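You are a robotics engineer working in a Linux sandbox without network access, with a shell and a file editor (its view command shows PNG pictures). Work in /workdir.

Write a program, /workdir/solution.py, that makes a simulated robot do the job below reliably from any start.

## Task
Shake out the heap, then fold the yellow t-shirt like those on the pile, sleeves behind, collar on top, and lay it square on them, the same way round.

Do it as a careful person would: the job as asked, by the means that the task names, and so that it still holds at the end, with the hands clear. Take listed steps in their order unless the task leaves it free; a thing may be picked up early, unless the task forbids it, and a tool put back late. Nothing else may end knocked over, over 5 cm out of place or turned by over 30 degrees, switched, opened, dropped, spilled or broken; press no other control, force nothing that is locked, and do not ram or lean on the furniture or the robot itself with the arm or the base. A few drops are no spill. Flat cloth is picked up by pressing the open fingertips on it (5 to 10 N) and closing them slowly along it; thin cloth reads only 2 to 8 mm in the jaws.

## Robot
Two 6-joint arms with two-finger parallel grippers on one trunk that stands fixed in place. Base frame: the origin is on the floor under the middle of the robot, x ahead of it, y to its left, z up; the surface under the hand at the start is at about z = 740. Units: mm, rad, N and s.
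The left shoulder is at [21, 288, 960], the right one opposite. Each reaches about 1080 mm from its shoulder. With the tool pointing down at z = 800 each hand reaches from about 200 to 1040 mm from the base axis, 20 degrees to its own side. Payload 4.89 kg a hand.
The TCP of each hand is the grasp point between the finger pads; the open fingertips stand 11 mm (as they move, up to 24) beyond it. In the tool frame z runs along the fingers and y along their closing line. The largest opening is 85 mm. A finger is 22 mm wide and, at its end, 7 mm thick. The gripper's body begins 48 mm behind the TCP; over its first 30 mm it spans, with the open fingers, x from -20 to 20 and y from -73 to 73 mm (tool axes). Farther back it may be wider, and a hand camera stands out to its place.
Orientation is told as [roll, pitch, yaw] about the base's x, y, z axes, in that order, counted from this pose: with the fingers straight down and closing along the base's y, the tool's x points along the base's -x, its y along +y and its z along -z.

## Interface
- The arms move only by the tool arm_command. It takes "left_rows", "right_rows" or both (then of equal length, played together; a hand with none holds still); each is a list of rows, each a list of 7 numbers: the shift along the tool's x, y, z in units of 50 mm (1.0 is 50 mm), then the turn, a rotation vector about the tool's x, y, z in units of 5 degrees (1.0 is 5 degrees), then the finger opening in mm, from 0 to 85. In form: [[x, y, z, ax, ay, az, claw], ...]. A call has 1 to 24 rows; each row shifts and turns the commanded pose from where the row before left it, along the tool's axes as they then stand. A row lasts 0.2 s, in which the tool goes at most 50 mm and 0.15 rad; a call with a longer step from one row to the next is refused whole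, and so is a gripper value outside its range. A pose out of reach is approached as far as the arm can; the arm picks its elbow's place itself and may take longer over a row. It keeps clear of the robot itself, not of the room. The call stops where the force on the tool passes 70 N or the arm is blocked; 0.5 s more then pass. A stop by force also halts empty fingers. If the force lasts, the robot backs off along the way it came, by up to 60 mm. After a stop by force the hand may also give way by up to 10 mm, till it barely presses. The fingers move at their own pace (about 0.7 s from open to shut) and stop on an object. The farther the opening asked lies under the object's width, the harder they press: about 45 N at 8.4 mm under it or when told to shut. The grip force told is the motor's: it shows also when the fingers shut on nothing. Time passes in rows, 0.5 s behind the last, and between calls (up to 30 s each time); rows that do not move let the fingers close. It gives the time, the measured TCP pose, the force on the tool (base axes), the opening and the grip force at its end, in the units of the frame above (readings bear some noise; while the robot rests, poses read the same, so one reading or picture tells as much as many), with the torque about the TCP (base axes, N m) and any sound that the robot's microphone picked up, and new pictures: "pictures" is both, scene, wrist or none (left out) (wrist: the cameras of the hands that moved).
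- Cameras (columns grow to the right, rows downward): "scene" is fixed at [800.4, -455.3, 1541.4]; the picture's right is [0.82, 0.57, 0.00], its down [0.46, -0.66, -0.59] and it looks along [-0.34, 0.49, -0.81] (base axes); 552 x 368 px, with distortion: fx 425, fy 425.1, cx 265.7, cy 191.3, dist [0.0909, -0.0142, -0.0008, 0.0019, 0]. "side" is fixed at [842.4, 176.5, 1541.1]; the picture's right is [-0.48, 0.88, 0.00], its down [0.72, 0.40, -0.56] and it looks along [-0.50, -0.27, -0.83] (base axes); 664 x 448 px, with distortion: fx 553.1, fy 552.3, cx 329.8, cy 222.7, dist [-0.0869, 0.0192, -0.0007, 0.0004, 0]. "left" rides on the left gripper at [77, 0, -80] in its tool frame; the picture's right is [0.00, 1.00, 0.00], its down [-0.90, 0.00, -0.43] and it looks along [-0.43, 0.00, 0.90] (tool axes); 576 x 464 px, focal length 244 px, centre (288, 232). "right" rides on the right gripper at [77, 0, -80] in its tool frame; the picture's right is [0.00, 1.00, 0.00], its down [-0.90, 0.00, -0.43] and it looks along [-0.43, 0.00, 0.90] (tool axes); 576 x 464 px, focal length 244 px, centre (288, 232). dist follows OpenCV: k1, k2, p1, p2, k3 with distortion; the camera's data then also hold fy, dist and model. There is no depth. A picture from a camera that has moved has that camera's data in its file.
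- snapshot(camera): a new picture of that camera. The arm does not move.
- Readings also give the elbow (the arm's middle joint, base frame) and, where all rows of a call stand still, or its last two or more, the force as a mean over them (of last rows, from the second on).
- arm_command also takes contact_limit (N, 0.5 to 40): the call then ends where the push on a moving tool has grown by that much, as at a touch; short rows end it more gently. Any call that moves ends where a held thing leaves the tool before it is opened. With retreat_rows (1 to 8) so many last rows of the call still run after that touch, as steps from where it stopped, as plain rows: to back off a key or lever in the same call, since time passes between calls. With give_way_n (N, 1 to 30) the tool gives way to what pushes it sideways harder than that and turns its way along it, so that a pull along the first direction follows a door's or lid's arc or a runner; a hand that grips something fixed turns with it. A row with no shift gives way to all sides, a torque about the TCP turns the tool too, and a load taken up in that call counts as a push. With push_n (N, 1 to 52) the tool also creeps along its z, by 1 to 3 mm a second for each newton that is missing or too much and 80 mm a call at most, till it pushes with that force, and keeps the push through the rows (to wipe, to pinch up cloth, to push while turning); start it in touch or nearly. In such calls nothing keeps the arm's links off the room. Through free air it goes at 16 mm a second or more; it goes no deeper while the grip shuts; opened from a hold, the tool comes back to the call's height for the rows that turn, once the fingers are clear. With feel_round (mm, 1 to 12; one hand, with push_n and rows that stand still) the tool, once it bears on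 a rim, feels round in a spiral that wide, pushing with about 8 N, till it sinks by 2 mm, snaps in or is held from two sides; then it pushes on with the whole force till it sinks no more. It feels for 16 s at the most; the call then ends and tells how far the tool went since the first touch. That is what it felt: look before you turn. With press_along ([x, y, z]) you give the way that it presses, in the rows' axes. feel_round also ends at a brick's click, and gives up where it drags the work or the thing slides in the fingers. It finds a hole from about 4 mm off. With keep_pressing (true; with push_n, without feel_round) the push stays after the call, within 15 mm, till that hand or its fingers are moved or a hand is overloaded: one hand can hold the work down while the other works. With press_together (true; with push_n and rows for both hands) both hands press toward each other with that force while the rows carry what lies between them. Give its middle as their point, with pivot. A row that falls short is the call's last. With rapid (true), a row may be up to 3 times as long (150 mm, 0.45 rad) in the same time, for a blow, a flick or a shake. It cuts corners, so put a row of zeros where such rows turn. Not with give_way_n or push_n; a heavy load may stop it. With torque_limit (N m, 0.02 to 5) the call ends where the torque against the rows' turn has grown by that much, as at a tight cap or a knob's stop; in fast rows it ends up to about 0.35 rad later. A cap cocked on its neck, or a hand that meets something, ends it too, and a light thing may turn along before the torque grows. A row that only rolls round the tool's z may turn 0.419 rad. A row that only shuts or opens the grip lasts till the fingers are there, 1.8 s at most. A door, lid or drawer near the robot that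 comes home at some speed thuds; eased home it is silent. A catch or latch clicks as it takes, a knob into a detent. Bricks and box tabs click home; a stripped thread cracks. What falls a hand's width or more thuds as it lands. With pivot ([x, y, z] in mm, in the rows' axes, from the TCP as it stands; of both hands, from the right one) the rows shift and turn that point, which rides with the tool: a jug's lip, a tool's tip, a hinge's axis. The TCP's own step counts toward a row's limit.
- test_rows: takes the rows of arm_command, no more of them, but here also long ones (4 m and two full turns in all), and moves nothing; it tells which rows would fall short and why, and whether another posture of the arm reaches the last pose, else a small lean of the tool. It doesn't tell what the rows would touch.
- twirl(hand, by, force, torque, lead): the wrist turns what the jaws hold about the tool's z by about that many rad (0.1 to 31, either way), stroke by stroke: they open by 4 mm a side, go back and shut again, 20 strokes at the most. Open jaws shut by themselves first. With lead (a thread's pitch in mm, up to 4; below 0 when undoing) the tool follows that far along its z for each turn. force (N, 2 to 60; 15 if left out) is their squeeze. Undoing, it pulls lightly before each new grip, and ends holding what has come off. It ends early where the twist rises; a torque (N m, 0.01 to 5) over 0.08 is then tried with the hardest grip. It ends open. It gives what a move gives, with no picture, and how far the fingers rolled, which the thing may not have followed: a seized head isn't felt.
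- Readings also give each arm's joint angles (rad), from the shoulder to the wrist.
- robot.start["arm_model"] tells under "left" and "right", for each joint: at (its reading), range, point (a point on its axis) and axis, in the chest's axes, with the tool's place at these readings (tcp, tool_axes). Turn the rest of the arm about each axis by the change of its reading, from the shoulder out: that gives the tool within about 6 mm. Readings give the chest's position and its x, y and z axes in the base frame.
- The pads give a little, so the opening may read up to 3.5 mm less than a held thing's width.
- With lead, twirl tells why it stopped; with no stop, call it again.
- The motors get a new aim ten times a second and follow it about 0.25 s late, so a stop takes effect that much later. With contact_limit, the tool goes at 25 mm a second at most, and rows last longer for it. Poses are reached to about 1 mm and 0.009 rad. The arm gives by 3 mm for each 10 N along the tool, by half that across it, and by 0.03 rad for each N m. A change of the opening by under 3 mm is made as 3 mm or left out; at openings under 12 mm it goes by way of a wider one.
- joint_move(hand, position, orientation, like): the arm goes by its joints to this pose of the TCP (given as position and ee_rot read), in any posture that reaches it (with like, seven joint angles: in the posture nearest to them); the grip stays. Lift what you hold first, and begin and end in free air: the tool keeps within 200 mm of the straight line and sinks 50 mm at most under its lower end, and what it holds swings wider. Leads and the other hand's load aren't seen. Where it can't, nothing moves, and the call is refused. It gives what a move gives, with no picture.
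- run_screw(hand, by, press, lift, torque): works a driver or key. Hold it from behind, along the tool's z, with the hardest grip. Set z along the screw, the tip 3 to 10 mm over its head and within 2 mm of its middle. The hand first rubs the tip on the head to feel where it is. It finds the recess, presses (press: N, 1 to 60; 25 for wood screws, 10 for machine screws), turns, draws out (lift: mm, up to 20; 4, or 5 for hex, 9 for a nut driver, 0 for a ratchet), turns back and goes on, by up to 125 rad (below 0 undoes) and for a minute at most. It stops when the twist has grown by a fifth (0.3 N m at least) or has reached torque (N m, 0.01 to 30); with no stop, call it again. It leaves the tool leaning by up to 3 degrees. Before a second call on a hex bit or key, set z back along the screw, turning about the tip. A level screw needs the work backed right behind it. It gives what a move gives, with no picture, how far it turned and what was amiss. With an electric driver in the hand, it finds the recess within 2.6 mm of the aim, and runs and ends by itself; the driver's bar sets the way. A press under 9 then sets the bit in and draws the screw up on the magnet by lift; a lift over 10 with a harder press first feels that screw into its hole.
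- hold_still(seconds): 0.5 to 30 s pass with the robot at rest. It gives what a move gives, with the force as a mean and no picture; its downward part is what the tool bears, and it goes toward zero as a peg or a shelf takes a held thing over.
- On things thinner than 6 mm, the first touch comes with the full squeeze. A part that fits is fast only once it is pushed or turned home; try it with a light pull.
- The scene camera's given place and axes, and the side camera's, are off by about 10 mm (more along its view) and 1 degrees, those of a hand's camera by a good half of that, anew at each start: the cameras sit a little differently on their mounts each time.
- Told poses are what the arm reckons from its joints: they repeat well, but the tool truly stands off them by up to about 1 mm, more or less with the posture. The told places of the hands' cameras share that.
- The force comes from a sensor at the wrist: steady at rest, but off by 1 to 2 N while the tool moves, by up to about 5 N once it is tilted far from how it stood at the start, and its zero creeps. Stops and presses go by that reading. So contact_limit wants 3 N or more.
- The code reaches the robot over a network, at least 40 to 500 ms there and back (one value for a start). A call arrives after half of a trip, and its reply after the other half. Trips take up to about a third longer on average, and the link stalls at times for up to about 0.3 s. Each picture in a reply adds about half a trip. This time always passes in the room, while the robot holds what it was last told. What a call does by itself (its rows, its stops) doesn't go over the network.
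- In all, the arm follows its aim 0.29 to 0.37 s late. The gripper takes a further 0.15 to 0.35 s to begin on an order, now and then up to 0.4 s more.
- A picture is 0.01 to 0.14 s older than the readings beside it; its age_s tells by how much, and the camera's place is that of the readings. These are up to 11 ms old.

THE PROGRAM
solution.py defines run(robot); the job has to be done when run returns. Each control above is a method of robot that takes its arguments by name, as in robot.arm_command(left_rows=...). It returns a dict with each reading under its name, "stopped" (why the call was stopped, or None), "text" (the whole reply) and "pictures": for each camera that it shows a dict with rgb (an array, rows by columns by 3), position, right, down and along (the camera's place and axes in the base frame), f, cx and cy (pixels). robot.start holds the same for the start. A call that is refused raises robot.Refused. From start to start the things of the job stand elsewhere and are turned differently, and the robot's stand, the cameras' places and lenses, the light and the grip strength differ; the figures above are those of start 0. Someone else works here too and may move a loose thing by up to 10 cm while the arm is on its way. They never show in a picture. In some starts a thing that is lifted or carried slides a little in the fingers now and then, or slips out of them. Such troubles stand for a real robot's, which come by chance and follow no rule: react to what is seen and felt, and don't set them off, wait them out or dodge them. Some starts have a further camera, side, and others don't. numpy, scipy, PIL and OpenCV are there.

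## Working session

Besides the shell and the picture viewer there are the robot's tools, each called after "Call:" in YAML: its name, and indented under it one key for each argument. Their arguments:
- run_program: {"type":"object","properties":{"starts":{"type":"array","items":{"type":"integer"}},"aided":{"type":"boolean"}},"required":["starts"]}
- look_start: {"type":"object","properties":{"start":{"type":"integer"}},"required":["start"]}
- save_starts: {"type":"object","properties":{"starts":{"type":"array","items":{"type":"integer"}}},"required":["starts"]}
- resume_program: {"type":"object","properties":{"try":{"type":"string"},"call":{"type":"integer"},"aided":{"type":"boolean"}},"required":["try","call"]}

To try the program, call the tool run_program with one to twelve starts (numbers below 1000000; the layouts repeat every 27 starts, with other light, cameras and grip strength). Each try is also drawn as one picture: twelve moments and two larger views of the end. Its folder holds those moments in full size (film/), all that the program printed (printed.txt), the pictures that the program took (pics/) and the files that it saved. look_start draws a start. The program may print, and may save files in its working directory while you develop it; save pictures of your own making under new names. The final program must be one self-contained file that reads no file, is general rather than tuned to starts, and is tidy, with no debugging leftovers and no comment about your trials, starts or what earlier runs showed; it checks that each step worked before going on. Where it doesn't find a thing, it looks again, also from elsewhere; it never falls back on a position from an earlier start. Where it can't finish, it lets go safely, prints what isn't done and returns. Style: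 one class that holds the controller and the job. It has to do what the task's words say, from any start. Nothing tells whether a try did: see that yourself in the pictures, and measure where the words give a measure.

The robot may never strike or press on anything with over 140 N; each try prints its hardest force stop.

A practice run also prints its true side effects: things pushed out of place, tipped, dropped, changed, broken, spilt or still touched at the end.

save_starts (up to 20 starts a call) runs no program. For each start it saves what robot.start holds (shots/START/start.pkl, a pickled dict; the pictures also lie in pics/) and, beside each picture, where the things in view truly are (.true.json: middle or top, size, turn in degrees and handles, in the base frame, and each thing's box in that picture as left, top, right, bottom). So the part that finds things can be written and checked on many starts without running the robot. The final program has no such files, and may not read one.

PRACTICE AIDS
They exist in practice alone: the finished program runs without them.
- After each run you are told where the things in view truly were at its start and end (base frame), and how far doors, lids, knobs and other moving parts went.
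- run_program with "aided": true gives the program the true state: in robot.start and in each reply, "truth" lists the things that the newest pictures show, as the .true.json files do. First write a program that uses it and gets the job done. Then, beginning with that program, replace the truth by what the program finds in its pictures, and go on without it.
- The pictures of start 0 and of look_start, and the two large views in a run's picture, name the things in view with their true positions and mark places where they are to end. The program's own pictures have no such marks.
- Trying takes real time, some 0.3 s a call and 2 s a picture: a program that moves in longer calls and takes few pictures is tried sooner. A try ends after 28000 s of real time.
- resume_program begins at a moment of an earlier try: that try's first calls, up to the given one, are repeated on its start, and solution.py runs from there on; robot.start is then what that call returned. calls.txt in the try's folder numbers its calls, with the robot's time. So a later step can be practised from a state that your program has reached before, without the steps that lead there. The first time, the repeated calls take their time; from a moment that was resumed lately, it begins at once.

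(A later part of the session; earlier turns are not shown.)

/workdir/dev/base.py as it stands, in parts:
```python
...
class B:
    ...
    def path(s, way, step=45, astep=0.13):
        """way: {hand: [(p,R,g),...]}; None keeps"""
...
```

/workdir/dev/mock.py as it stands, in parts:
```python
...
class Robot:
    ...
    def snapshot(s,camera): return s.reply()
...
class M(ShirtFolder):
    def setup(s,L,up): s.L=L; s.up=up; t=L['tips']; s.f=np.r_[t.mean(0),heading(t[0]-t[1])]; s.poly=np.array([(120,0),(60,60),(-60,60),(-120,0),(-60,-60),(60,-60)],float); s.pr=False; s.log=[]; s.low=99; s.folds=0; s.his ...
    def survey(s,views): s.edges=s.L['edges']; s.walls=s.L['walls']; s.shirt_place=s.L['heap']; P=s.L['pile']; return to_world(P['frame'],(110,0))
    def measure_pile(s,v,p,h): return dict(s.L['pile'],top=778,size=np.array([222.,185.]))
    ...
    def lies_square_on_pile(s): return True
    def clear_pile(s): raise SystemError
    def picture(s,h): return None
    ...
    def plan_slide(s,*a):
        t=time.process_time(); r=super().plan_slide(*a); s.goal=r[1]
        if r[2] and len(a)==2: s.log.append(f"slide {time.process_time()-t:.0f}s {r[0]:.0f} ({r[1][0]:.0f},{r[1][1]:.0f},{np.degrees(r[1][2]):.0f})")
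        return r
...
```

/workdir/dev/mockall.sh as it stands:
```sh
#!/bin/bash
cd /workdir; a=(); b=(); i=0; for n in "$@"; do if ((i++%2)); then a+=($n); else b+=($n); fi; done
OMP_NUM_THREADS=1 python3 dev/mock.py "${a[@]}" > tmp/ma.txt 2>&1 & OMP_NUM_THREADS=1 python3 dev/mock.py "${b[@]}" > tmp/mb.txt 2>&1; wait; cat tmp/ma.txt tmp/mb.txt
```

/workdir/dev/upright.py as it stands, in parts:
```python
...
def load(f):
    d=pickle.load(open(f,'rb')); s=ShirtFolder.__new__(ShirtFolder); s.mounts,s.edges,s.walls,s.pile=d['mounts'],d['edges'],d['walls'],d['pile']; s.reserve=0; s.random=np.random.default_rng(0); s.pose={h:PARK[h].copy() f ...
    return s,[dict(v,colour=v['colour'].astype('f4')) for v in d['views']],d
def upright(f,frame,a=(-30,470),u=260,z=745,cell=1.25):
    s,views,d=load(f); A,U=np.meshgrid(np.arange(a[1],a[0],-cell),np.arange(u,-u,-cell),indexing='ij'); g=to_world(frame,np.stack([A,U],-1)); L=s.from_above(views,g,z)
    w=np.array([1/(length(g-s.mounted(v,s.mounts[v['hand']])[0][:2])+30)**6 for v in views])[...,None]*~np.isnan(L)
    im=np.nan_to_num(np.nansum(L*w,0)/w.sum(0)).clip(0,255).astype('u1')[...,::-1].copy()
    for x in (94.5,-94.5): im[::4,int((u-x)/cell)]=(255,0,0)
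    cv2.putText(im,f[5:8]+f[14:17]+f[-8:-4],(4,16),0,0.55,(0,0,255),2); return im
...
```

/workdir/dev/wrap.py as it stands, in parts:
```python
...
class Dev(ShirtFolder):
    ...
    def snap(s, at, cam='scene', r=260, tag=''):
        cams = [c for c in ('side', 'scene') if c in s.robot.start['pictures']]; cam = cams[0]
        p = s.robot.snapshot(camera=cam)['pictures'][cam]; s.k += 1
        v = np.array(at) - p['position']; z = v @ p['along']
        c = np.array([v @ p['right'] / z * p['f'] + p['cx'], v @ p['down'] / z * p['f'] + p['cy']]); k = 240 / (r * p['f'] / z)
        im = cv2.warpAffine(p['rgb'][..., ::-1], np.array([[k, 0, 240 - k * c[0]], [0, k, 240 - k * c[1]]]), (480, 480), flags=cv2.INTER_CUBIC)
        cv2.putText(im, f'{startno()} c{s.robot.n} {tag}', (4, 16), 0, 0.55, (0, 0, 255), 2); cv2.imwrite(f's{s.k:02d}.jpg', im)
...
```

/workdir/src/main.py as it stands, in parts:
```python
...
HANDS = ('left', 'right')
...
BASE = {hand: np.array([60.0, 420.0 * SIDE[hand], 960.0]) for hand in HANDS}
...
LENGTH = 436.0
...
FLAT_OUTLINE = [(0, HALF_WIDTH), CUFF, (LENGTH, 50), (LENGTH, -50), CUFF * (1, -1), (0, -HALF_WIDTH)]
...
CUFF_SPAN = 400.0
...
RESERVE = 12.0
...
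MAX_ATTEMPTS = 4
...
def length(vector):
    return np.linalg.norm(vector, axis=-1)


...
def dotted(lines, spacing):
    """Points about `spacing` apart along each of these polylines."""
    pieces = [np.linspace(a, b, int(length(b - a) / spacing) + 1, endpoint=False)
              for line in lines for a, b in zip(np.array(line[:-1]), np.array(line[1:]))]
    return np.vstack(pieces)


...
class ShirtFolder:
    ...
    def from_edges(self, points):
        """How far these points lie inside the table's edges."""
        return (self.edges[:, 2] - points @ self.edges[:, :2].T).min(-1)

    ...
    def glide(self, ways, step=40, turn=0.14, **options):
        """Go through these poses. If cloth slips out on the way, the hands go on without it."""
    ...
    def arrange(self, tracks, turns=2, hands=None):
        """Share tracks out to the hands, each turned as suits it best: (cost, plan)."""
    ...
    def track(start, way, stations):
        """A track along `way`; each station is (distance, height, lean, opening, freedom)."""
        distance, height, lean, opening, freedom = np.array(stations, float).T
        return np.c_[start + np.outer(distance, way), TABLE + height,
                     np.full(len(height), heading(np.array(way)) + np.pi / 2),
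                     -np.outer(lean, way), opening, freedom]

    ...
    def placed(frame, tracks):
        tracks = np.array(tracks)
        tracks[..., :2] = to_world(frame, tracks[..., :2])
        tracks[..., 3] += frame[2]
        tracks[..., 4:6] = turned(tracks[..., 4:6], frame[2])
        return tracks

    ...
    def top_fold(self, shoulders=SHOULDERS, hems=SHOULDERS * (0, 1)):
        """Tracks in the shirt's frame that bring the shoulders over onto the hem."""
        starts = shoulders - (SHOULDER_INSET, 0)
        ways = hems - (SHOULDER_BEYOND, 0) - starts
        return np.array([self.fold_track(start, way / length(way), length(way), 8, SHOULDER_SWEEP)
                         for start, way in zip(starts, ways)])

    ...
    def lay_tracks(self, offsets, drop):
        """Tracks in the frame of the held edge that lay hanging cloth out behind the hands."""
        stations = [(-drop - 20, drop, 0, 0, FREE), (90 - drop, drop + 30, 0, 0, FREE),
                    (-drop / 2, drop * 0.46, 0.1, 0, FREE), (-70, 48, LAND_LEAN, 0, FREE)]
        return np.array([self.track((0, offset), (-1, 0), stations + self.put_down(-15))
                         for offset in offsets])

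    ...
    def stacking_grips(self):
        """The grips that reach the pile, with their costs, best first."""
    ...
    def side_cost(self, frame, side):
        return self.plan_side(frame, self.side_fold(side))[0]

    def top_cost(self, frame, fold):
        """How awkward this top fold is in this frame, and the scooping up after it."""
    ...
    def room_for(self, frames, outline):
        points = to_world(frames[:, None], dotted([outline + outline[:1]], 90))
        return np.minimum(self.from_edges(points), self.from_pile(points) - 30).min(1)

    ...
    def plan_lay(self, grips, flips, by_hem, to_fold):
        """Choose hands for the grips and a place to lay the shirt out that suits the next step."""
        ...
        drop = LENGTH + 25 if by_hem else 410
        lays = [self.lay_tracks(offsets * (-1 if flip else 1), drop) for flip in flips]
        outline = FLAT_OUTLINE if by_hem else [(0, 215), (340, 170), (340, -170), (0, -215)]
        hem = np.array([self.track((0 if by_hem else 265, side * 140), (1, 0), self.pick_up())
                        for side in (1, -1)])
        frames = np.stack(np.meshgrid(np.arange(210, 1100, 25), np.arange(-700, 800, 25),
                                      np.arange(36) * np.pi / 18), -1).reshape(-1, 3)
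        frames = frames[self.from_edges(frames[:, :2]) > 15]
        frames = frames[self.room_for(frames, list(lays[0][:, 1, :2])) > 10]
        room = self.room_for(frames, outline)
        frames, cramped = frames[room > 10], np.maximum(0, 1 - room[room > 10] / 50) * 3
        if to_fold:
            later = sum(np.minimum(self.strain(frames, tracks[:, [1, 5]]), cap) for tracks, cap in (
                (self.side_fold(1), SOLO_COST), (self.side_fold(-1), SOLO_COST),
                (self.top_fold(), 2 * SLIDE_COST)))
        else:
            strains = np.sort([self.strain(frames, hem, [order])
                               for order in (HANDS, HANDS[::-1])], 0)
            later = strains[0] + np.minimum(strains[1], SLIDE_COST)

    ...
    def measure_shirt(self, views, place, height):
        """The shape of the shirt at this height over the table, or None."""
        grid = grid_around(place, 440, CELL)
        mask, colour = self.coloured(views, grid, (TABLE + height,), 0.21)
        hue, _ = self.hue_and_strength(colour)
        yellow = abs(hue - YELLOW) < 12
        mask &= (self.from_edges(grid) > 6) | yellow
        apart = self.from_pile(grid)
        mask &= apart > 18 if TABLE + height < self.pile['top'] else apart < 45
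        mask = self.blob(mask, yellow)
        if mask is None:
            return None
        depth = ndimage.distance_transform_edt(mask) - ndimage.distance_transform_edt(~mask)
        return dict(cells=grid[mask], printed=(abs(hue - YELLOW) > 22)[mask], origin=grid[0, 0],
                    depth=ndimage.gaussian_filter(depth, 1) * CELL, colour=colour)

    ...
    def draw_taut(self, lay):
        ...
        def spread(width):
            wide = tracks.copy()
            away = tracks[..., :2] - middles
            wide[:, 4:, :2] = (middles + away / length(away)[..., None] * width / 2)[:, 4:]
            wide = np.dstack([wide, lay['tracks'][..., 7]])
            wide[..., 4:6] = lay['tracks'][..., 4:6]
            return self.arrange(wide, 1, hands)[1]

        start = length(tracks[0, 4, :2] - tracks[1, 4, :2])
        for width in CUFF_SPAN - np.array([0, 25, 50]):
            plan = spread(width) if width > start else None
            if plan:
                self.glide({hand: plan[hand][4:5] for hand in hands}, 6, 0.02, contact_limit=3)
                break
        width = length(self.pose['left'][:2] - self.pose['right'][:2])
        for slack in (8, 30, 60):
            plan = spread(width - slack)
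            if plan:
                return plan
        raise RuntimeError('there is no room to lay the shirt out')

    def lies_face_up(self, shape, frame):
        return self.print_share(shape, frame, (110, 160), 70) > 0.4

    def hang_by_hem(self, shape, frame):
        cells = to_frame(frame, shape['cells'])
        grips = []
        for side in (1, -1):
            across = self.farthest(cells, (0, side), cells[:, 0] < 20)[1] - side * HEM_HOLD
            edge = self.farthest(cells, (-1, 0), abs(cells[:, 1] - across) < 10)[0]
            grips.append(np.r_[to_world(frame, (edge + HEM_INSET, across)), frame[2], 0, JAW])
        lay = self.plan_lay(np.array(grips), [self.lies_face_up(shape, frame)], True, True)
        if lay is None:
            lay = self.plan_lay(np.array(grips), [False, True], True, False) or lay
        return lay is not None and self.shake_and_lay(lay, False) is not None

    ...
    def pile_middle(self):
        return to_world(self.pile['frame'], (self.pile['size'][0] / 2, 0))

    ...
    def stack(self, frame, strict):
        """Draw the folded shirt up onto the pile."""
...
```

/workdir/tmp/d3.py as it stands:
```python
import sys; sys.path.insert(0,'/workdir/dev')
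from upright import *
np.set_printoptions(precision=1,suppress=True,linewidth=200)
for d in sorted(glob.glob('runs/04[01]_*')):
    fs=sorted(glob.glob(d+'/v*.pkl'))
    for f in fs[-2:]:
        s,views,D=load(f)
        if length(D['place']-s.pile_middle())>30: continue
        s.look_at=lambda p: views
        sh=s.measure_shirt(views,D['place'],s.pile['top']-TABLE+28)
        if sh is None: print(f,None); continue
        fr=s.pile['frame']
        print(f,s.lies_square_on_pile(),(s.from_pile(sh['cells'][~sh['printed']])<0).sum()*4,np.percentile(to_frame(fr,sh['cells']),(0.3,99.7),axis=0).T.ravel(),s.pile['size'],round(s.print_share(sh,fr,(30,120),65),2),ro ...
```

View /workdir/tmp/v.jpg

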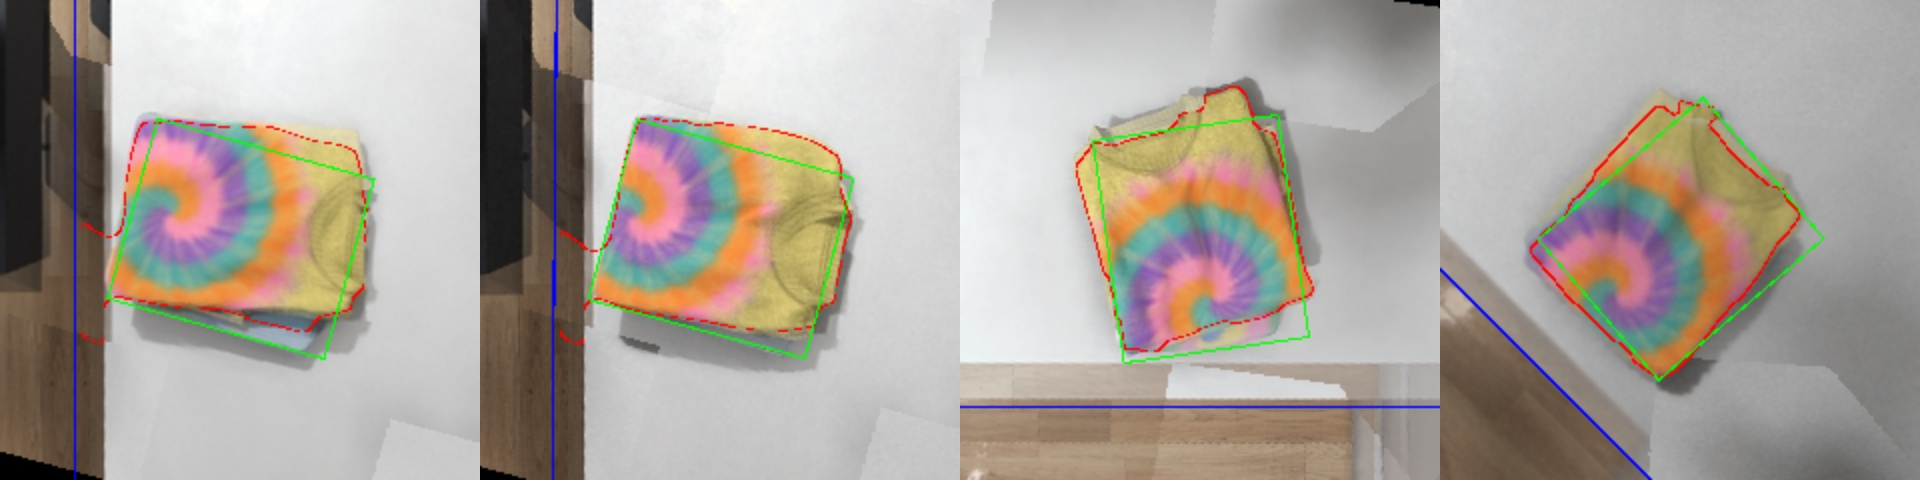

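```bash
cd /workdir; python3 - <<'E'
s=open('src/main.py').read()
s=s.replace("mask &= (self.from_edges(grid) > 6) | yellow","mask &= (self.from_edges(grid) > 5 + height / 2) | yellow")
s=s.replace("""            wide = np.dstack([wide, lay['tracks'][..., 7]])
            wide[..., 4:6] = lay['tracks'][..., 4:6]
            return self.arrange(wide, 1, hands)[1]

        start = length(tracks[0, 4, :2] - tracks[1, 4, :2])
        for width in CUFF_SPAN - np.array([0, 25, 50]):
            plan = spread(width) if width > start else None
            if plan:
                self.glide({hand: plan[hand][4:5] for hand in hands}, 6, 0.02, contact_limit=3)
                break
        width = length(self.pose['left'][:2] - self.pose['right'][:2])
        for slack in (8, 30, 60):
            plan = spread(width - slack)
            if plan:
                return plan
        raise RuntimeError('there is no room to lay the shirt out')
""","""            upright = lay['tracks'].copy()
            upright[..., [0, 1, 3]] = wide[..., [0, 1, 3]]
            return self.arrange(upright, 1, hands)[1] or dict(zip(hands, wide))

        if length(tracks[0, 4, :2] - tracks[1, 4, :2]) < CUFF_SPAN:
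            self.glide({hand: track[4:5] for hand, track in spread(CUFF_SPAN).items()}, 6, 0.02,
                       contact_limit=3)
        return spread(length(self.pose['left'][:2] - self.pose['right'][:2]) - 8)
""")
open('src/main.py','w').write(s)
E
python3 tmp/d3.py | grep -E "432|459"; sed -i 's/def clear_pile(s): raise SystemError/def clear_pile(s): raise SystemError\n    def look_at(s,p): super().look_at(p); assert len(s.log)<16/' dev/mock.py; time dev/mockall.sh 2 9 2>&1 | cut -c1-900
```

```text
runs/041_start432/v09.pkl False 3084 [ 18.9 213.  -73.4  73. ] [223.8 185.7] 0.78 1.0
runs/041_start432/v22.pkl True 9796 [-13.1 236.6 -84.8 114.1] [224.6 186.2] 0.96 0.0
runs/041_start445/v22.pkl True 12432 [ -2.5 224.2 -87.7 119.6] [224.9 187.7] 0.96 0.0
runs/041_start459/v09.pkl False 2968 [ 18.7 213.2 -73.7  72.1] [223.6 185.1] 0.78 1.0
runs/041_start459/v22.pkl True 13508 [ -2.8 233.  -89.  116.3] [224.4 186.4] 0.94 0.0
9 True sim 216 low 5 2c 3s 8 (510,500,270) | 2HF 34s 19 (735,300,160) | f2 | f1 | f1 | f2 | stack 0s 7 ('left', 1, 1.2, -1) lean 0.8 far 1027 push 16 spin 240
9 False sim 242 low 3 2c 3s 8 (510,500,270) | 2c 2s 14 (710,400,180) | 2HF 16s 26 (360,375,0) | f2 | f1 | f1 | f2 | stack 0s 5 ('left', 1, 0.6, -1) lean 0.8 far 709 push 43 spin 77
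2 True sim 314 low 2 2c 1s 13 (785,400,170) | 2c 1s 13 (610,500,270) | 2HF 16s 31 (810,375,180) | 2HF 0s NONE | 2H 0s NONE | 2c 1s 12 (610,500,270) | 2HF 16s 31 (810,375,180) | f2 | f1 | f1 | f2 | stack 0s 11 ('left', -1, -0.6, 1) lean 0.7 far 596 push 5 spin 111
Traceback (most recent call last):
  File "/workdir/src/main.py", line 1397, in run
    self.attempt(number)
    ~~~~~~~~~~~~^^^^^^^^
  File "/workdir/src/main.py", line 1387, in attempt
    strip = self.fold_sides(*self.shake_out(number == 0))
                             ~~~~~~~~~~~~~~^^^^^^^^^^^^^
  File "/workdir/src/main.py", line 1233, in shake_out
    raise RuntimeError('the shirt would not lie flat')
RuntimeError: the shirt would not lie flat
Traceback (most recent call last):
  File "/workdir/dev/mock.py", line 96, in <module>
    try: s.run()
         ~~~~~^^
  File "/workdir/src/main.py", line 1397, in run
    self.attempt(number)
    ~~~~~~~~~~~~^^^^^^^^
  File "/workdir/src/main.py", line 1386, in attempt
    self.clear_pile()
    ~~~~~~~~~~~~~~~^^
  File "/workdir/dev/mock.py", line 36, in clear_pile
    def clear_pile(s): raise SystemError
                       ^^^^^^^^^^^^^^^^^
SystemError
Starting over: the shirt would not lie flat
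2 False sim 292 low 5 2c 1s 13 (785,400,170) | 2HF 6s NONE | 2H 5s 16 (785,350,150) | 2c 1s 11 (785,400,170) | 2HF 5s NONE | 2H 5s 16 (785,350,150) | 2c 1s 11 (785,400,170) | 2HF 5s NONE | 2H 5s 16 (785,350,150) | 2c 1s 11 (785,400,170) | 2HF 5s NONE | 2H 4s 16 (785,350,150)
real	1m33.331s
user	2m42.240s
sys	0m0.340s
```

```bash
cd /workdir; python3 - <<'E'
import cv2,numpy as np
cv2.imwrite('tmp/v.jpg',np.hstack([cv2.imread(f'tmp/{n}.png') for n in ('m02T','m02F','m09T')]))
E
```

```text
(no output)
```

View /workdir/tmp/v.jpg

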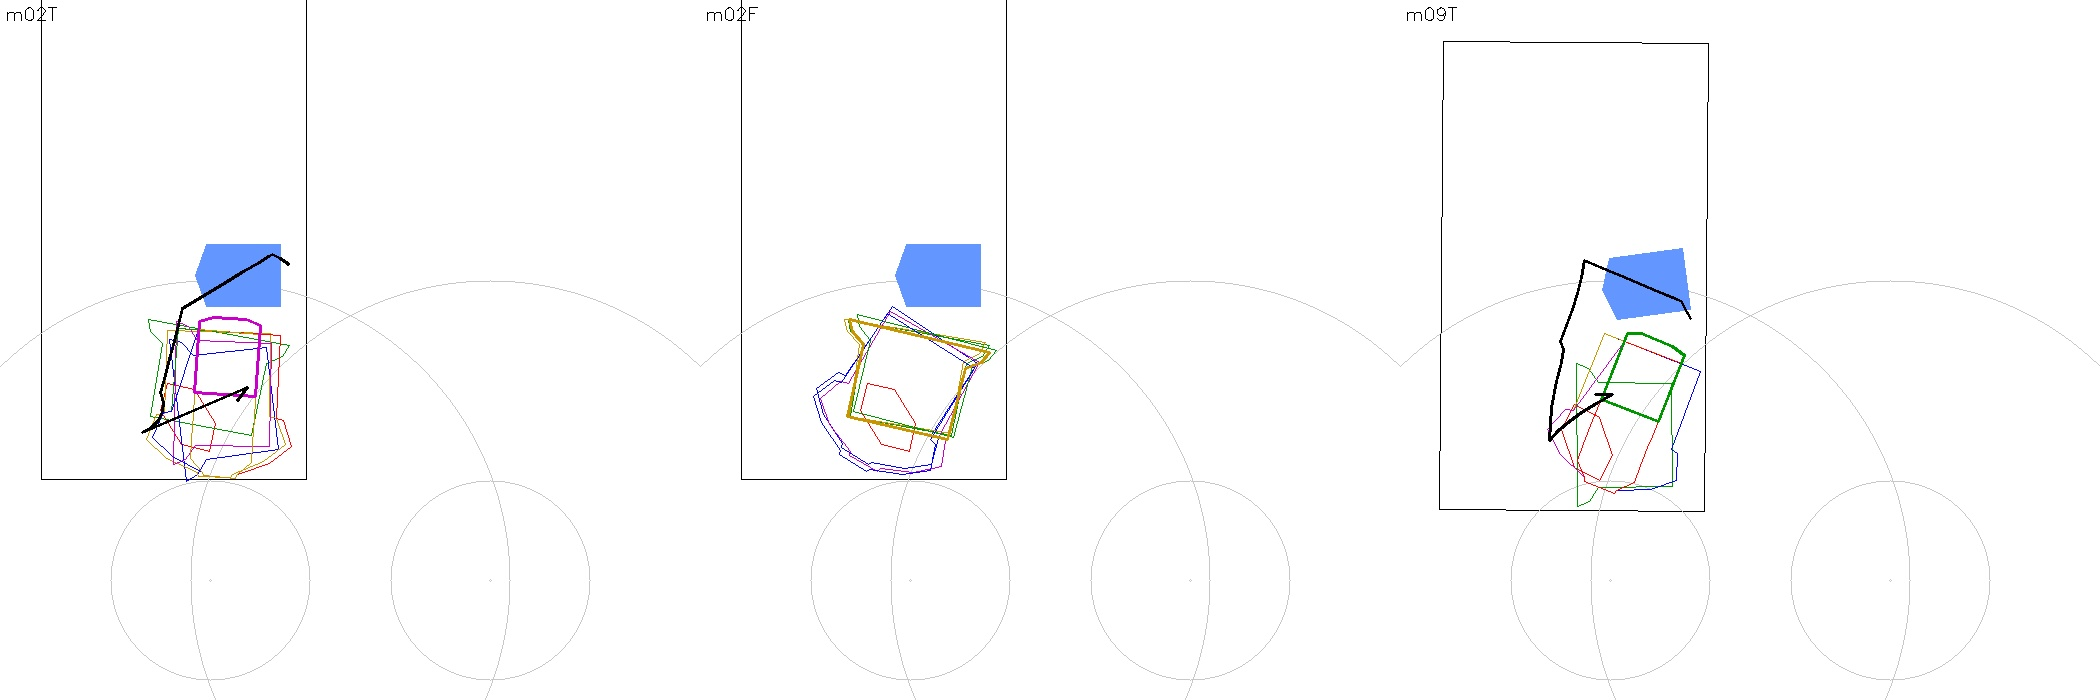

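```bash
cd /workdir; cat > tmp/e1.py <<'E'
import sys; sys.path.insert(0,'/workdir/dev')
from mock import *
LS=pickle.load(open('/workdir/dev/layouts.pkl','rb'))
for n in map(int,sys.argv[1:]):
    s=M(Robot(n)); s.setup(LS[n],True); s.survey(None); s.pile=s.measure_pile(0,0,0); s.pile['grips']=s.stacking_grips()
    print(n,'pile',s.pile_middle(),s.edges[:,2],[(round(c,1),g) for c,g in s.pile['grips'][:6]])
    frames=np.stack(np.meshgrid(np.arange(210,1100,25),np.arange(-700,800,25),np.arange(36)*np.pi/18),-1).reshape(-1,3)
    lay=s.lay_tracks(np.array([140,-140]),LENGTH+25)
    frames=frames[s.room_for(frames,FLAT_OUTLINE)>10]; frames=frames[s.room_for(frames,list(lay[:,1,:2]))>10]
    frames=frames[length(frames[:,:2]-BASE['right'][:2])<1050]
    print(len(frames),'frames',flush=True)
    out=[]
    for f in frames:
        s.reserve=0
        c=[s.arrange(s.placed(f,lay),2,o)[0] for o in (HANDS,HANDS[::-1])]
        if min(c)==np.inf: continue
        s.reserve=RESERVE
        sides=[s.side_cost(f,k) for k in (1,-1)]; top=s.top_cost(f,s.top_fold()); sl=M.plan_slide(s,f,s.top_fold(),6)[0] if top>7 and max(sides)<99 else top
        out.append(np.r_[f[:2],np.degrees(f[2]),c,sides,top,sl,s.room_for(f[None],FLAT_OUTLINE)])
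    out=np.array(out); np.save(f'tmp/e1_{n}.npy',out); print(len(out),'layable')
    for a in np.unique(out[:,2].round()):
        o=out[out[:,2].round()==a]; t=o[:,3:5].min(1)/2+o[:,5]+o[:,6]+o[:,8]; print(a,len(o),(t<99).sum(),o[t.argmin()])
E
(OMP_NUM_THREADS=1 timeout 550 python3 tmp/e1.py 2 > tmp/a.txt 2>&1 &  OMP_NUM_THREADS=1 timeout 550 python3 tmp/e1.py 18 > tmp/b.txt 2>&1; wait); cat tmp/a.txt tmp/b.txt
```

```text
2 pile [974. 320.] [2610.   927.5 -362.5 -132.5] [(np.float64(0.2), ('left', 1, 0.6, -1)), (np.float64(0.2), ('left', 1, 0.6, 1)), (np.float64(0.3), ('left', 1, 0.9, -1)), (np.float64(0.3), ('left', 1, 0.9, 1)), (np.float64(1.1), ('left', 1, 1.2, -1)), (np.float64(1.1), ('left', 1, 1.2, 1))]
302 frames
1 layable
140.0 1 1 [760.  350.  140.    inf  11.    8.7   8.    inf  16.7  13.3]
18 pile [900. 320.] [2530.   932.5 -262.5 -132.5] [(np.float64(0.0), ('left', 1, 0.6, -1)), (np.float64(0.0), ('left', 1, 0.6, 1)), (np.float64(0.3), ('left', 1, 0.3, -1)), (np.float64(0.3), ('left', 1, 0.9, -1)), (np.float64(0.3), ('left', 1, 0.9, 1)), (np.float64(1.1), ('left', 1, 1.2, -1))]
590 frames
62 layable
0.0 9 9 [310.  375.    0.    6.3   inf  11.9   1.   14.2  14.2  31.5]
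10.0 3 3 [310.  300.   10.    8.    inf  12.    0.2   inf  15.3  15.8]
140.0 4 0 [660.  275.  140.    inf   2.3   4.4   9.1   inf   inf  17.4]
150.0 8 0 [685.  300.  150.    inf   2.3   4.4   8.9   inf   inf  15.6]
160.0 8 0 [710.  300.  160.    inf   2.4   2.9   8.4   inf   inf  16.9]
170.0 4 0 [735.  300.  170.    inf   2.6   1.3   8.    inf   inf  15.8]
180.0 3 0 [710.  375.  180.    inf   2.1   1.3   8.3   inf   inf  11.5]
300.0 1 0 [410.  550.  300.    8.1   inf   8.2   inf  14.2  14.2  14.1]
320.0 3 3 [385.  525.  320.    5.8   inf   8.5   7.8  10.2  10.2  17. ]
330.0 4 4 [360.  500.  330.    5.    inf   9.1   7.5   9.1   9.1  14.9]
340.0 6 6 [335.  450.  340.    5.1   inf   9.5   8.9   8.6   8.6  10.7]
350.0 9 9 [310.  425.  350.    6.4   inf  10.4   2.6  12.9  12.9  20.8]
```

```bash
cd /workdir; sed -i 's/frames=frames\[s.room_for(frames,FLAT_OUTLINE)>10\]; frames=frames\[s.room_for(frames,list(lay\[:,1,:2\]))>10\]/frames=frames[s.room_for(frames,FLAT_OUTLINE)>-50]; frames=frames[s.room_for(frames,[(0,154),(320,210),(320,-210),(0,-154)])>10]/' tmp/e1.py; (OMP_NUM_THREADS=1 timeout 550 python3 tmp/e1.py 2 21 > tmp/a.txt 2>&1 &  OMP_NUM_THREADS=1 timeout 550 python3 tmp/e1.py 18 9 > tmp/b.txt 2>&1; wait); cat tmp/a.txt tmp/b.txt | cut -c1-150
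```

```text
2 pile [974. 320.] [2610.   927.5 -362.5 -132.5] [(np.float64(0.2), ('left', 1, 0.6, -1)), (np.float64(0.2), ('left', 1, 0.6, 1)), (np.float64(0.3), (
418 frames
34 layable
140.0 1 1 [760.  350.  140.    inf  11.    8.7   8.    inf  16.7  13.3]
150.0 3 3 [760.  300.  150.    inf   2.3   6.6   8.    7.7   7.7  -5.1]
160.0 5 5 [760.  300.  160.    inf   1.    3.4   8.    3.9   3.9 -29.3]
170.0 6 6 [760.  300.  170.    inf   1.3   1.3   8.    5.    5.  -40.6]
320.0 2 2 [485.  525.  320.    3.    inf   8.    8.3   7.6   7.6  -9. ]
330.0 5 3 [460.  500.  330.    3.1   inf   8.    8.3   7.5   7.5 -11.1]
340.0 9 7 [435.  450.  340.    2.2   inf   8.    8.    7.3   7.3 -10.3]
350.0 3 3 [410.  425.  350.    2.9   inf   8.    2.4   inf  15.8   3.4]
21 pile [940.6 301.1] [ 935.9 -309.7 -140.9 2557.2] [(np.float64(0.0), ('left', 1, 0.6, -1)), (np.float64(0.3), ('left', 1, 0.9, -1)), (np.float64(0.3
577 frames
80 layable
0.0 3 3 [360.  375.    0.    5.5   inf   8.9   0.5   inf  15.3  -4.5]
10.0 1 1 [360.  300.   10.    6.3   inf   9.4   0.1   inf  11.9   1.8]
140.0 3 1 [735.  350.  140.    inf   3.4   8.7   8.    inf  16.3  15.3]
150.0 10 0 [710.  300.  150.    inf   1.8   3.8   8.4   inf   inf  -6.4]
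160.0 10 5 [735.  300.  160.    inf   1.2   3.4   8.2   9.1   9.1  -5. ]
170.0 12 5 [735.  350.  170.    inf   1.7   2.3   8.1   7.8   7.8 -16. ]
180.0 3 0 [710.  375.  180.    inf   2.1   1.3   8.3   inf   inf -39.4]
280.0 2 2 [510.  525.  280.    6.1   inf   8.    4.6  13.8  13.8 -49.2]
290.0 1 1 [485.  525.  290.    4.3   inf   8.    5.1  10.1  10.1 -37.6]
310.0 1 1 [460.  550.  310.    4.5   inf   8.    5.4   9.6   9.6 -18.7]
320.0 4 4 [435.  525.  320.    3.9   inf   8.1   7.8   8.8   8.8  -6.5]
330.0 7 5 [410.  500.  330.    3.1   inf   8.2   8.1  11.6  11.6 -12.5]
340.0 14 11 [385.  475.  340.    2.9   inf   8.4   8.9   7.6   7.6 -19.1]
350.0 9 8 [385.  425.  350.    3.2   inf   8.4   2.5   9.4   9.4 -14.9]
18 pile [900. 320.] [2530.   932.5 -262.5 -132.5] [(np.float64(0.0), ('left', 1, 0.6, -1)), (np.float64(0.0), ('left', 1, 0.6, 1)), (np.float64(0.3), 
786 frames
154 layable
0.0 12 12 [335.  375.    0.    5.1   inf   9.5   0.4   inf  16.1   6.5]
10.0 6 6 [360.  300.   10.    6.3   inf   9.4   0.1   inf  13.3 -20.6]
140.0 4 0 [660.  275.  140.    inf   2.3   4.4   9.1   inf   inf  17.4]
150.0 14 0 [660.  300.  150.    inf   1.8   4.4   9.1   inf   inf  -5.1]
160.0 19 0 [660.  300.  160.    inf   1.1   2.1   9.7   inf   inf -29.3]
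170.0 20 0 [660.  300.  170.    inf   1.5   1.4   9.    inf   inf -40.6]
180.0 8 0 [660.  375.  180.    inf   2.5   1.8   9.5   inf   inf -38.5]
190.0 1 0 [660.  425.  190.    inf   4.    1.7  10.3   inf   inf -40.6]
270.0 2 2 [485.  525.  270.    7.2   inf   0.5   4.4  14.9  14.9 -43.5]
280.0 5 1 [485.  525.  280.    5.8   inf   6.2  16.9  13.3  13.3 -45.6]
290.0 4 1 [460.  525.  290.    5.2   inf   8.3  15.1  12.   12.  -34.3]
300.0 2 0 [410.  525.  300.    7.    inf   8.2   inf  10.   10.  -10.1]
320.0 7 7 [410.  525.  320.    3.7   inf   8.2   6.5  10.   10.   -8. ]
330.0 11 8 [360.  500.  330.    5.    inf   9.1   7.5   9.1   9.1  14.9]
340.0 20 18 [360.  450.  340.    3.4   inf   9.1   7.8   7.7   7.7  -9.3]
350.0 19 19 [335.  425.  350.    4.3   inf   9.9   2.9   9.3   9.3   4.4]
9 pile [949.1 301.7] [ 936.  -264.7 -141.  1669.7] [(np.float64(0.0), ('left', 1, 0.6, -1)), (np.float64(0.3), ('left', 1, 0.9, -1)), (np.float64(0.3)
1038 frames
196 layable
0.0 12 12 [360.  375.    0.    5.5   inf   8.9   0.5   inf  11.1  19. ]
10.0 6 6 [360.  300.   10.    6.3   inf   9.4   0.1   inf  11.6  10.7]
130.0 3 1 [660.  250.  130.    inf   2.7   5.5   8.2   inf  12.8  14.7]
140.0 11 2 [685.  275.  140.    inf   1.7   4.    8.3   inf  12.9  21.1]
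150.0 20 7 [735.  300.  150.    inf   5.8   4.    8.2   inf  11.6  15.8]
160.0 23 11 [735.  300.  160.    inf   1.2   3.4   8.2   4.6   4.6  20.2]
170.0 25 18 [735.  325.  170.    inf   1.1   1.3   8.    7.8   7.8  29.1]
180.0 8 5 [710.  375.  180.    inf   2.1   1.3   8.3   inf  10.6   5.6]
190.0 1 1 [660.  425.  190.    inf   4.    1.7  10.3   inf  14.  -46.3]
270.0 1 1 [510.  525.  270.    6.9   inf   0.9   1.8   inf  37.9 -48. ]
280.0 5 2 [510.  525.  280.    6.1   inf   8.    4.6  13.8  13.8 -49.4]
290.0 5 2 [485.  525.  290.    4.3   inf   8.    5.1  10.1  10.1 -37.7]
300.0 2 2 [460.  550.  300.    5.2   inf   8.1   5.7  11.   11.   11.9]
310.0 3 3 [460.  550.  310.    4.5   inf   8.1   5.4   9.6   9.6   4.4]
320.0 9 9 [460.  525.  320.    3.2   inf   8.    7.2   7.9   7.9 -13.1]
330.0 17 16 [410.  500.  330.    3.1   inf   8.2   8.1   7.5   7.5   7.1]
340.0 23 23 [385.  475.  340.    2.9   inf   8.4   8.9   7.2   7.2   3.6]
350.0 22 21 [385.  425.  350.    3.2   inf   8.4   2.5   9.4   9.4 -10.9]
```

```bash
cd /workdir; python3 - <<'E'
s=open('src/main.py').read()
s=s.replace("""        frames = frames[self.room_for(frames, list(lays[0][:, 1, :2])) > 10]
        room = self.room_for(frames, outline)
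        frames, cramped = frames[room > 10], np.maximum(0, 1 - room[room > 10] / 50) * 3
""","""        frames = frames[self.room_for(frames, np.minimum(outline, LENGTH - 25)) > 10]
        cramped = np.maximum(0, 1 - self.room_for(frames, outline) / 50) * 3
""")
s=s.replace("dotted([outline + outline[:1]], 90)","dotted([[*outline, outline[0]]], 90)")
s=s.replace("""        lay = self.plan_lay(np.array(grips), [self.lies_face_up(shape, frame)], True, True)
        if lay is None:
            lay = self.plan_lay(np.array(grips), [False, True], True, False) or lay
""","""        grips, flips = np.array(grips), [self.lies_face_up(shape, frame)]
        lay = self.plan_lay(grips, flips, True, True) or self.plan_lay(grips, flips, True, False)
""")
open('src/main.py','w').write(s)
E
time dev/mockall.sh 2 9 18 21 4 19 2>&1 | cut -c1-500
```

```text
9 True sim 217 low 5 2c 3s 8 (510,500,270) | 2HF 35s 19 (735,300,160) | f2 | f1 | f1 | f2 | stack 0s 6 ('left', 1, 1.2, -1) lean 0.8 far 699 push 13 spin 242
9 False sim 271 low 9 2c 3s 8 (510,500,270) | 2c 2s 14 (710,400,170) | 2HF 16s 26 (360,375,0) | f2 | f1 | f1 | slide 5s 12 (354,320,-11) | f2 | stack 0s 6 ('left', 1, 0.9, -1) lean 0.8 far 769 push 25 spin 174
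21 True sim 206 low 2 2c 2s 8 (560,500,270) | 2HF 26s 23 (760,350,170) | f2 | f1 | f1 | f2 | stack 0s 8 ('left', 1, 0.9, 1) lean 0.7 far 826 push 98 spin 114
21 False sim 262 low 2 2c 2s 8 (560,500,270) | 2c 2s 14 (735,400,170) | 2HF 20s 28 (360,300,10) | f2 | f1 | f1 | slide 3s 14 (355,264,4) | f2 | stack 0s 4 ('left', 1, 0.6, -1) lean 0.8 far 829 push 5 spin 118
19 True sim 217 low 3 2c 3s 13 (835,-100,220) | 2HF 13s 23 (585,-350,50) | f2 | f1 | f1 | f2 | stack 0s 7 ('right', -1, 0.0, -1) lean 0.8 far 461 push 23 spin 205
19 False sim 241 low 10 2c 3s 13 (835,-100,220) | 2c 5s 13 (610,-325,50) | 2HF 9s 20 (835,-25,230) | f2 | f1 | f1 | f2 | stack 0s 3 ('right', -1, 0.0, -1) lean 0.8 far 207 push 0 spin 29
2 True sim 251 low 2 2c 1s 13 (785,400,170) | 2c 1s 14 (610,500,270) | 2HF 22s 23 (785,300,160) | f2 | f1 | f1 | f2 | stack 0s 10 ('left', 1, 1.2, -1) lean 0.5 far 708 push 84 spin 251
2 False sim 228 low 3 2c 1s 13 (785,400,170) | 2HF 13s 29 (435,450,340) | f2 | f1 | f1 | slide 2s 19 (377,262,5) | f2 | stack 0s 8 ('left', 1, 0.6, -1) lean 0.8 far 838 push 85 spin 95
18 True sim 213 low -4 2c 2s 7 (510,500,270) | 2HF 29s 26 (735,400,170) | f2 | f1 | f1 | f2 | stack 0s 6 ('left', 1, 0.9, 1) lean 0.8 far 814 push 41 spin 187
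18 False sim 246 low 3 2c 2s 7 (510,500,270) | 2c 2s 14 (710,400,170) | 2HF 16s 28 (335,425,350) | f2 | f1 | f1 | f2 | stack 0s 5 ('left', 1, 0.6, -1) lean 0.8 far 775 push 29 spin 83
4 True sim 196 low 2 2c 4s 12 (860,-25,220) | 2HF 7s 23 (785,-300,110) | f2 | f2 | f2 | stack 0s 8 ('right', -1, 0.6, -1) lean 0.8 far 436 push 92 spin 141
4 False sim 238 low 15 2c 4s 12 (860,-25,220) | 2c 5s 16 (585,-275,50) | 2HF 9s 21 (835,50,230) | f2 | f1 | f1 | f2 | stack 0s 3 ('right', -1, 0.3, -1) lean 0.8 far 336 push 2 spin 23
real	3m3.613s
user	5m41.458s
sys	0m0.982s
```

```bash
cd /workdir; cat > dev/v14.py <<'E'
def variant(cls):
    global MAX_LAYS, MAX_ATTEMPTS
    MAX_LAYS = 6; MAX_ATTEMPTS = 1
    class V(cls):
        def plan_stacking(s, *a):
            r = super().plan_stacking(*a); s.carry = r[1]; return r
        carry = None
        def glide(s, ways, *a, **k):
            if s.carry and len(ways) == 1 and len(list(ways.values())[0]) > 15:
                (h, p), = ways.items(); s.carry = None
                for part in (p[:8], p[8:15], p[15:]):
                    super().glide({h: part}, *a, **k); s.wrist(h); s.snap(part[-1, :3], r=230)
            else: super().glide(ways, *a, **k)
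        def wrist(s, h):
            s.k += 1; cv2.imwrite(f'w{s.k:02d}.jpg', s.robot.snapshot(camera=h)['pictures'][h]['rgb'][..., ::-1])
    return V
E
cp src/main.py src/main_042.py; cat src/main.py dev/wrap.py dev/v14.py > solution.py
```

```text
(no output)
```

Call:
run_program:
  starts: [488,490,495,504,505,507,486,491,499,487,494,510]
  aided: true

```text
start 488: the program ran to its end; ended at 335 s after 161 calls; force stops 0; side effects: none; picture: runs/042_start488/film.png
truly, at the start (base frame, mm): yellow tie-dyed t-shirt middle [561.0, 484.0, 774.0], its own corners (two of the hem, then the upper outer ends) [[552.0, 564.0, 742.0], [564.0, 492.0, 741.0], [464.0, 434.0, 741.0], [636.0, 539.0, 741.0]], the middle of its top edge [538.0, 396.0, 748.0], 20% lying open
truly, at the end (base frame, mm): yellow tie-dyed t-shirt middle [977.0, 315.0, 795.0], its own corners (two of the hem, then the upper outer ends) [[909.0, 388.0, 799.0], [991.0, 375.0, 798.0], [1029.0, 319.0, 797.0], [953.0, 299.0, 787.0]], the middle of its top edge [977.0, 438.0, 783.0], 30% lying open

start 490: the program ran to its end; ended at 372 s after 184 calls; force stops 0; side effects: none; picture: runs/042_start490/film.png
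truly, at the start (base frame, mm): yellow tie-dyed t-shirt middle [709.0, 17.0, 774.0], its own corners (two of the hem, then the upper outer ends) [[762.0, 77.0, 742.0], [718.0, 20.0, 741.0], [607.0, 55.0, 741.0], [801.0, -2.0, 741.0]], the middle of its top edge [629.0, -25.0, 748.0], 20% lying open
truly, at the end (base frame, mm): yellow tie-dyed t-shirt middle [969.0, -427.0, 795.0], its own corners (two of the hem, then the upper outer ends) [[1006.0, -362.0, 790.0], [1021.0, -407.0, 798.0], [1054.0, -400.0, 783.0], [926.0, -356.0, 793.0]], the middle of its top edge [1065.0, -361.0, 773.0], 30% lying open

start 495: the program ran to its end; ended at 306 s after 147 calls; force stops 0; side effects: none; picture: runs/042_start495/film.png
truly, at the start (base frame, mm): yellow tie-dyed t-shirt middle [484.0, 485.0, 774.0], its own corners (two of the hem, then the upper outer ends) [[493.0, 565.0, 742.0], [489.0, 492.0, 741.0], [378.0, 458.0, 741.0], [570.0, 523.0, 741.0]], the middle of its top edge [443.0, 404.0, 748.0], 20% lying open
truly, at the end (base frame, mm): yellow tie-dyed t-shirt middle [929.0, 311.0, 795.0], its own corners (two of the hem, then the upper outer ends) [[863.0, 373.0, 792.0], [919.0, 404.0, 796.0], [986.0, 351.0, 793.0], [878.0, 236.0, 791.0]], the middle of its top edge [864.0, 400.0, 782.0], 29% lying open
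Not done: the shirt does not lie square on the pile

start 504: the program ran to its end; ended at 371 s after 150 calls; force stops 0; side effects: none; picture: runs/042_start504/film.png
truly, at the start (base frame, mm): yellow tie-dyed t-shirt middle [486.0, 469.0, 774.0], its own corners (two of the hem, then the upper outer ends) [[510.0, 546.0, 742.0], [492.0, 476.0, 741.0], [377.0, 464.0, 741.0], [577.0, 490.0, 741.0]], the middle of its top edge [429.0, 398.0, 748.0], 20% lying open
truly, at the end (base frame, mm): yellow tie-dyed t-shirt middle [894.0, 323.0, 795.0], its own corners (two of the hem, then the upper outer ends) [[860.0, 413.0, 791.0], [940.0, 389.0, 791.0], [933.0, 353.0, 797.0], [879.0, 337.0, 799.0]], the middle of its top edge [891.0, 442.0, 778.0], 31% lying open

start 505: the program ran to its end; ended at 304 s after 151 calls; force stops 0; side effects: none; picture: runs/042_start505/film.png
truly, at the start (base frame, mm): yellow tie-dyed t-shirt middle [815.0, -88.0, 774.0], its own corners (two of the hem, then the upper outer ends) [[882.0, -43.0, 742.0], [824.0, -87.0, 741.0], [726.0, -24.0, 741.0], [899.0, -129.0, 741.0]], the middle of its top edge [726.0, -108.0, 748.0], 20% lying open; folded blue t-shirt middle [958.0, -506.0, 771.0], turned -28.0 degrees
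truly, at the end (base frame, mm): yellow tie-dyed t-shirt middle [964.0, -518.0, 795.0], its own corners (two of the hem, then the upper outer ends) [[954.0, -439.0, 790.0], [1016.0, -481.0, 791.0], [1010.0, -553.0, 795.0], [944.0, -475.0, 797.0]], the middle of its top edge [1041.0, -425.0, 777.0], 30% lying open

start 507: the program ran to its end; ended at 252 s after 106 calls; force stops 0; side effects: none; picture: runs/042_start507/film.png
truly, at the start (base frame, mm): yellow tie-dyed t-shirt middle [510.0, 443.0, 774.0], its own corners (two of the hem, then the upper outer ends) [[476.0, 515.0, 742.0], [510.0, 452.0, 741.0], [434.0, 364.0, 741.0], [563.0, 520.0, 741.0]], the middle of its top edge [517.0, 352.0, 748.0], 20% lying open
truly, at the end (base frame, mm): yellow tie-dyed t-shirt middle [565.0, 373.0, 747.0], its own corners (two of the hem, then the upper outer ends) [[765.0, 368.0, 751.0], [773.0, 331.0, 751.0], [455.0, 318.0, 758.0], [503.0, 387.0, 759.0]], the middle of its top edge [369.0, 394.0, 742.0], 55% lying open
Not done: a fold is out of reach

start 486: the program ran to its end; ended at 322 s after 153 calls; force stops 0; side effects: none; picture: runs/042_start486/film.png
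truly, at the start (base frame, mm): yellow tie-dyed t-shirt middle [654.0, -61.0, 774.0], its own corners (two of the hem, then the upper outer ends) [[732.0, -80.0, 742.0], [661.0, -67.0, 741.0], [642.0, 48.0, 741.0], [680.0, -151.0, 741.0]], the middle of its top edge [580.0, -8.0, 748.0], 20% lying open; folded blue t-shirt middle [402.0, -516.0, 771.0], turned -105.0 degrees; folded pink t-shirt middle [407.0, -520.0, 750.0], turned -106.0 degrees
truly, at the end (base frame, mm): yellow tie-dyed t-shirt middle [392.0, -515.0, 796.0], its own corners (two of the hem, then the upper outer ends) [[475.0, -513.0, 788.0], [435.0, -575.0, 789.0], [355.0, -572.0, 790.0], [450.0, -474.0, 793.0]], the middle of its top edge [505.0, -563.0, 783.0], 30% lying open

start 491: the program ran to its end; ended at 341 s after 166 calls; force stops 0; side effects: none; picture: runs/042_start491/film.png
truly, at the start (base frame, mm): yellow tie-dyed t-shirt middle [646.0, 0.0, 774.0], its own corners (two of the hem, then the upper outer ends) [[704.0, 55.0, 742.0], [655.0, 2.0, 741.0], [548.0, 46.0, 741.0], [736.0, -26.0, 741.0]], the middle of its top edge [563.0, -36.0, 748.0], 20% lying open; folded blue t-shirt middle [858.0, -424.0, 771.0], turned -29.0 degrees
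truly, at the end (base frame, mm): yellow tie-dyed t-shirt middle [855.0, -407.0, 796.0], its own corners (two of the hem, then the upper outer ends) [[837.0, -346.0, 798.0], [901.0, -354.0, 790.0], [916.0, -405.0, 797.0], [802.0, -361.0, 801.0]], the middle of its top edge [885.0, -300.0, 760.0], 28% lying open
Not done: the shirt does not lie square on the pile

start 499: the program ran to its end; ended at 363 s after 150 calls; force stops 0; side effects: none; picture: runs/042_start499/film.png
truly, at the start (base frame, mm): yellow tie-dyed t-shirt middle [527.0, 395.0, 774.0], its own corners (two of the hem, then the upper outer ends) [[607.0, 391.0, 742.0], [534.0, 390.0, 741.0], [493.0, 499.0, 741.0], [570.0, 312.0, 741.0]], the middle of its top edge [443.0, 431.0, 748.0], 20% lying open; folded blue t-shirt middle [345.0, -94.0, 771.0], turned -85.0 degrees; folded pink t-shirt middle [354.0, -89.0, 750.0], turned -86.0 degrees
truly, at the end (base frame, mm): yellow tie-dyed t-shirt middle [347.0, -78.0, 795.0], its own corners (two of the hem, then the upper outer ends) [[415.0, -19.0, 789.0], [448.0, -96.0, 789.0], [330.0, -172.0, 802.0], [356.0, -32.0, 791.0]], the middle of its top edge [454.0, -36.0, 781.0], 29% lying open
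Not done: the shirt does not lie square on the pile

start 487: the program ran to its end; ended at 366 s after 155 calls; force stops 0; side effects: none; picture: runs/042_start487/film.png
truly, at the start (base frame, mm): yellow tie-dyed t-shirt middle [622.0, -39.0, 774.0], its own corners (two of the hem, then the upper outer ends) [[698.0, -13.0, 742.0], [631.0, -40.0, 741.0], [553.0, 46.0, 741.0], [692.0, -101.0, 741.0]], the middle of its top edge [531.0, -35.0, 748.0], 20% lying open
truly, at the end (base frame, mm): yellow tie-dyed t-shirt middle [489.0, -567.0, 794.0], its own corners (two of the hem, then the upper outer ends) [[558.0, -544.0, 789.0], [531.0, -602.0, 795.0], [518.0, -591.0, 802.0], [508.0, -495.0, 791.0]], the middle of its top edge [618.0, -561.0, 767.0], 30% lying open; folded blue t-shirt middle [487.0, -577.0, 771.0], turned -95.0 degrees; folded pink t-shirt middle [494.0, -581.0, 750.0], turned -96.0 degrees

start 494: the program ran to its end; ended at 368 s after 161 calls; force stops 0; side effects: none; picture: runs/042_start494/film.png
truly, at the start (base frame, mm): yellow tie-dyed t-shirt middle [692.0, 108.0, 774.0], its own corners (two of the hem, then the upper outer ends) [[714.0, 185.0, 742.0], [698.0, 115.0, 741.0], [583.0, 98.0, 741.0], [783.0, 132.0, 741.0]], the middle of its top edge [638.0, 35.0, 748.0], 20% lying open
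truly, at the end (base frame, mm): yellow tie-dyed t-shirt middle [805.0, -360.0, 794.0], its own corners (two of the hem, then the upper outer ends) [[764.0, -283.0, 790.0], [824.0, -304.0, 797.0], [847.0, -347.0, 794.0], [756.0, -327.0, 792.0]], the middle of its top edge [838.0, -241.0, 781.0], 32% lying open

start 510: the program ran to its end; ended at 286 s after 131 calls; force stops 0; side effects: none; picture: runs/042_start510/film.png
truly, at the start (base frame, mm): yellow tie-dyed t-shirt middle [757.0, -83.0, 774.0], its own corners (two of the hem, then the upper outer ends) [[827.0, -43.0, 742.0], [766.0, -83.0, 741.0], [672.0, -13.0, 741.0], [838.0, -130.0, 741.0]], the middle of its top edge [667.0, -97.0, 748.0], 20% lying open; folded blue t-shirt middle [536.0, -553.0, 771.0], turned -95.0 degrees; folded pink t-shirt middle [543.0, -557.0, 750.0], turned -96.0 degrees
truly, at the end (base frame, mm): yellow tie-dyed t-shirt middle [527.0, -545.0, 795.0], its own corners (two of the hem, then the upper outer ends) [[615.0, -532.0, 785.0], [599.0, -583.0, 797.0], [558.0, -536.0, 786.0], [497.0, -451.0, 772.0]], the middle of its top edge [660.0, -565.0, 783.0], 31% lying open; folded blue t-shirt middle [536.0, -553.0, 771.0], turned -95.0 degrees; folded pink t-shirt middle [543.0, -557.0, 750.0], turned -96.0 degrees
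```

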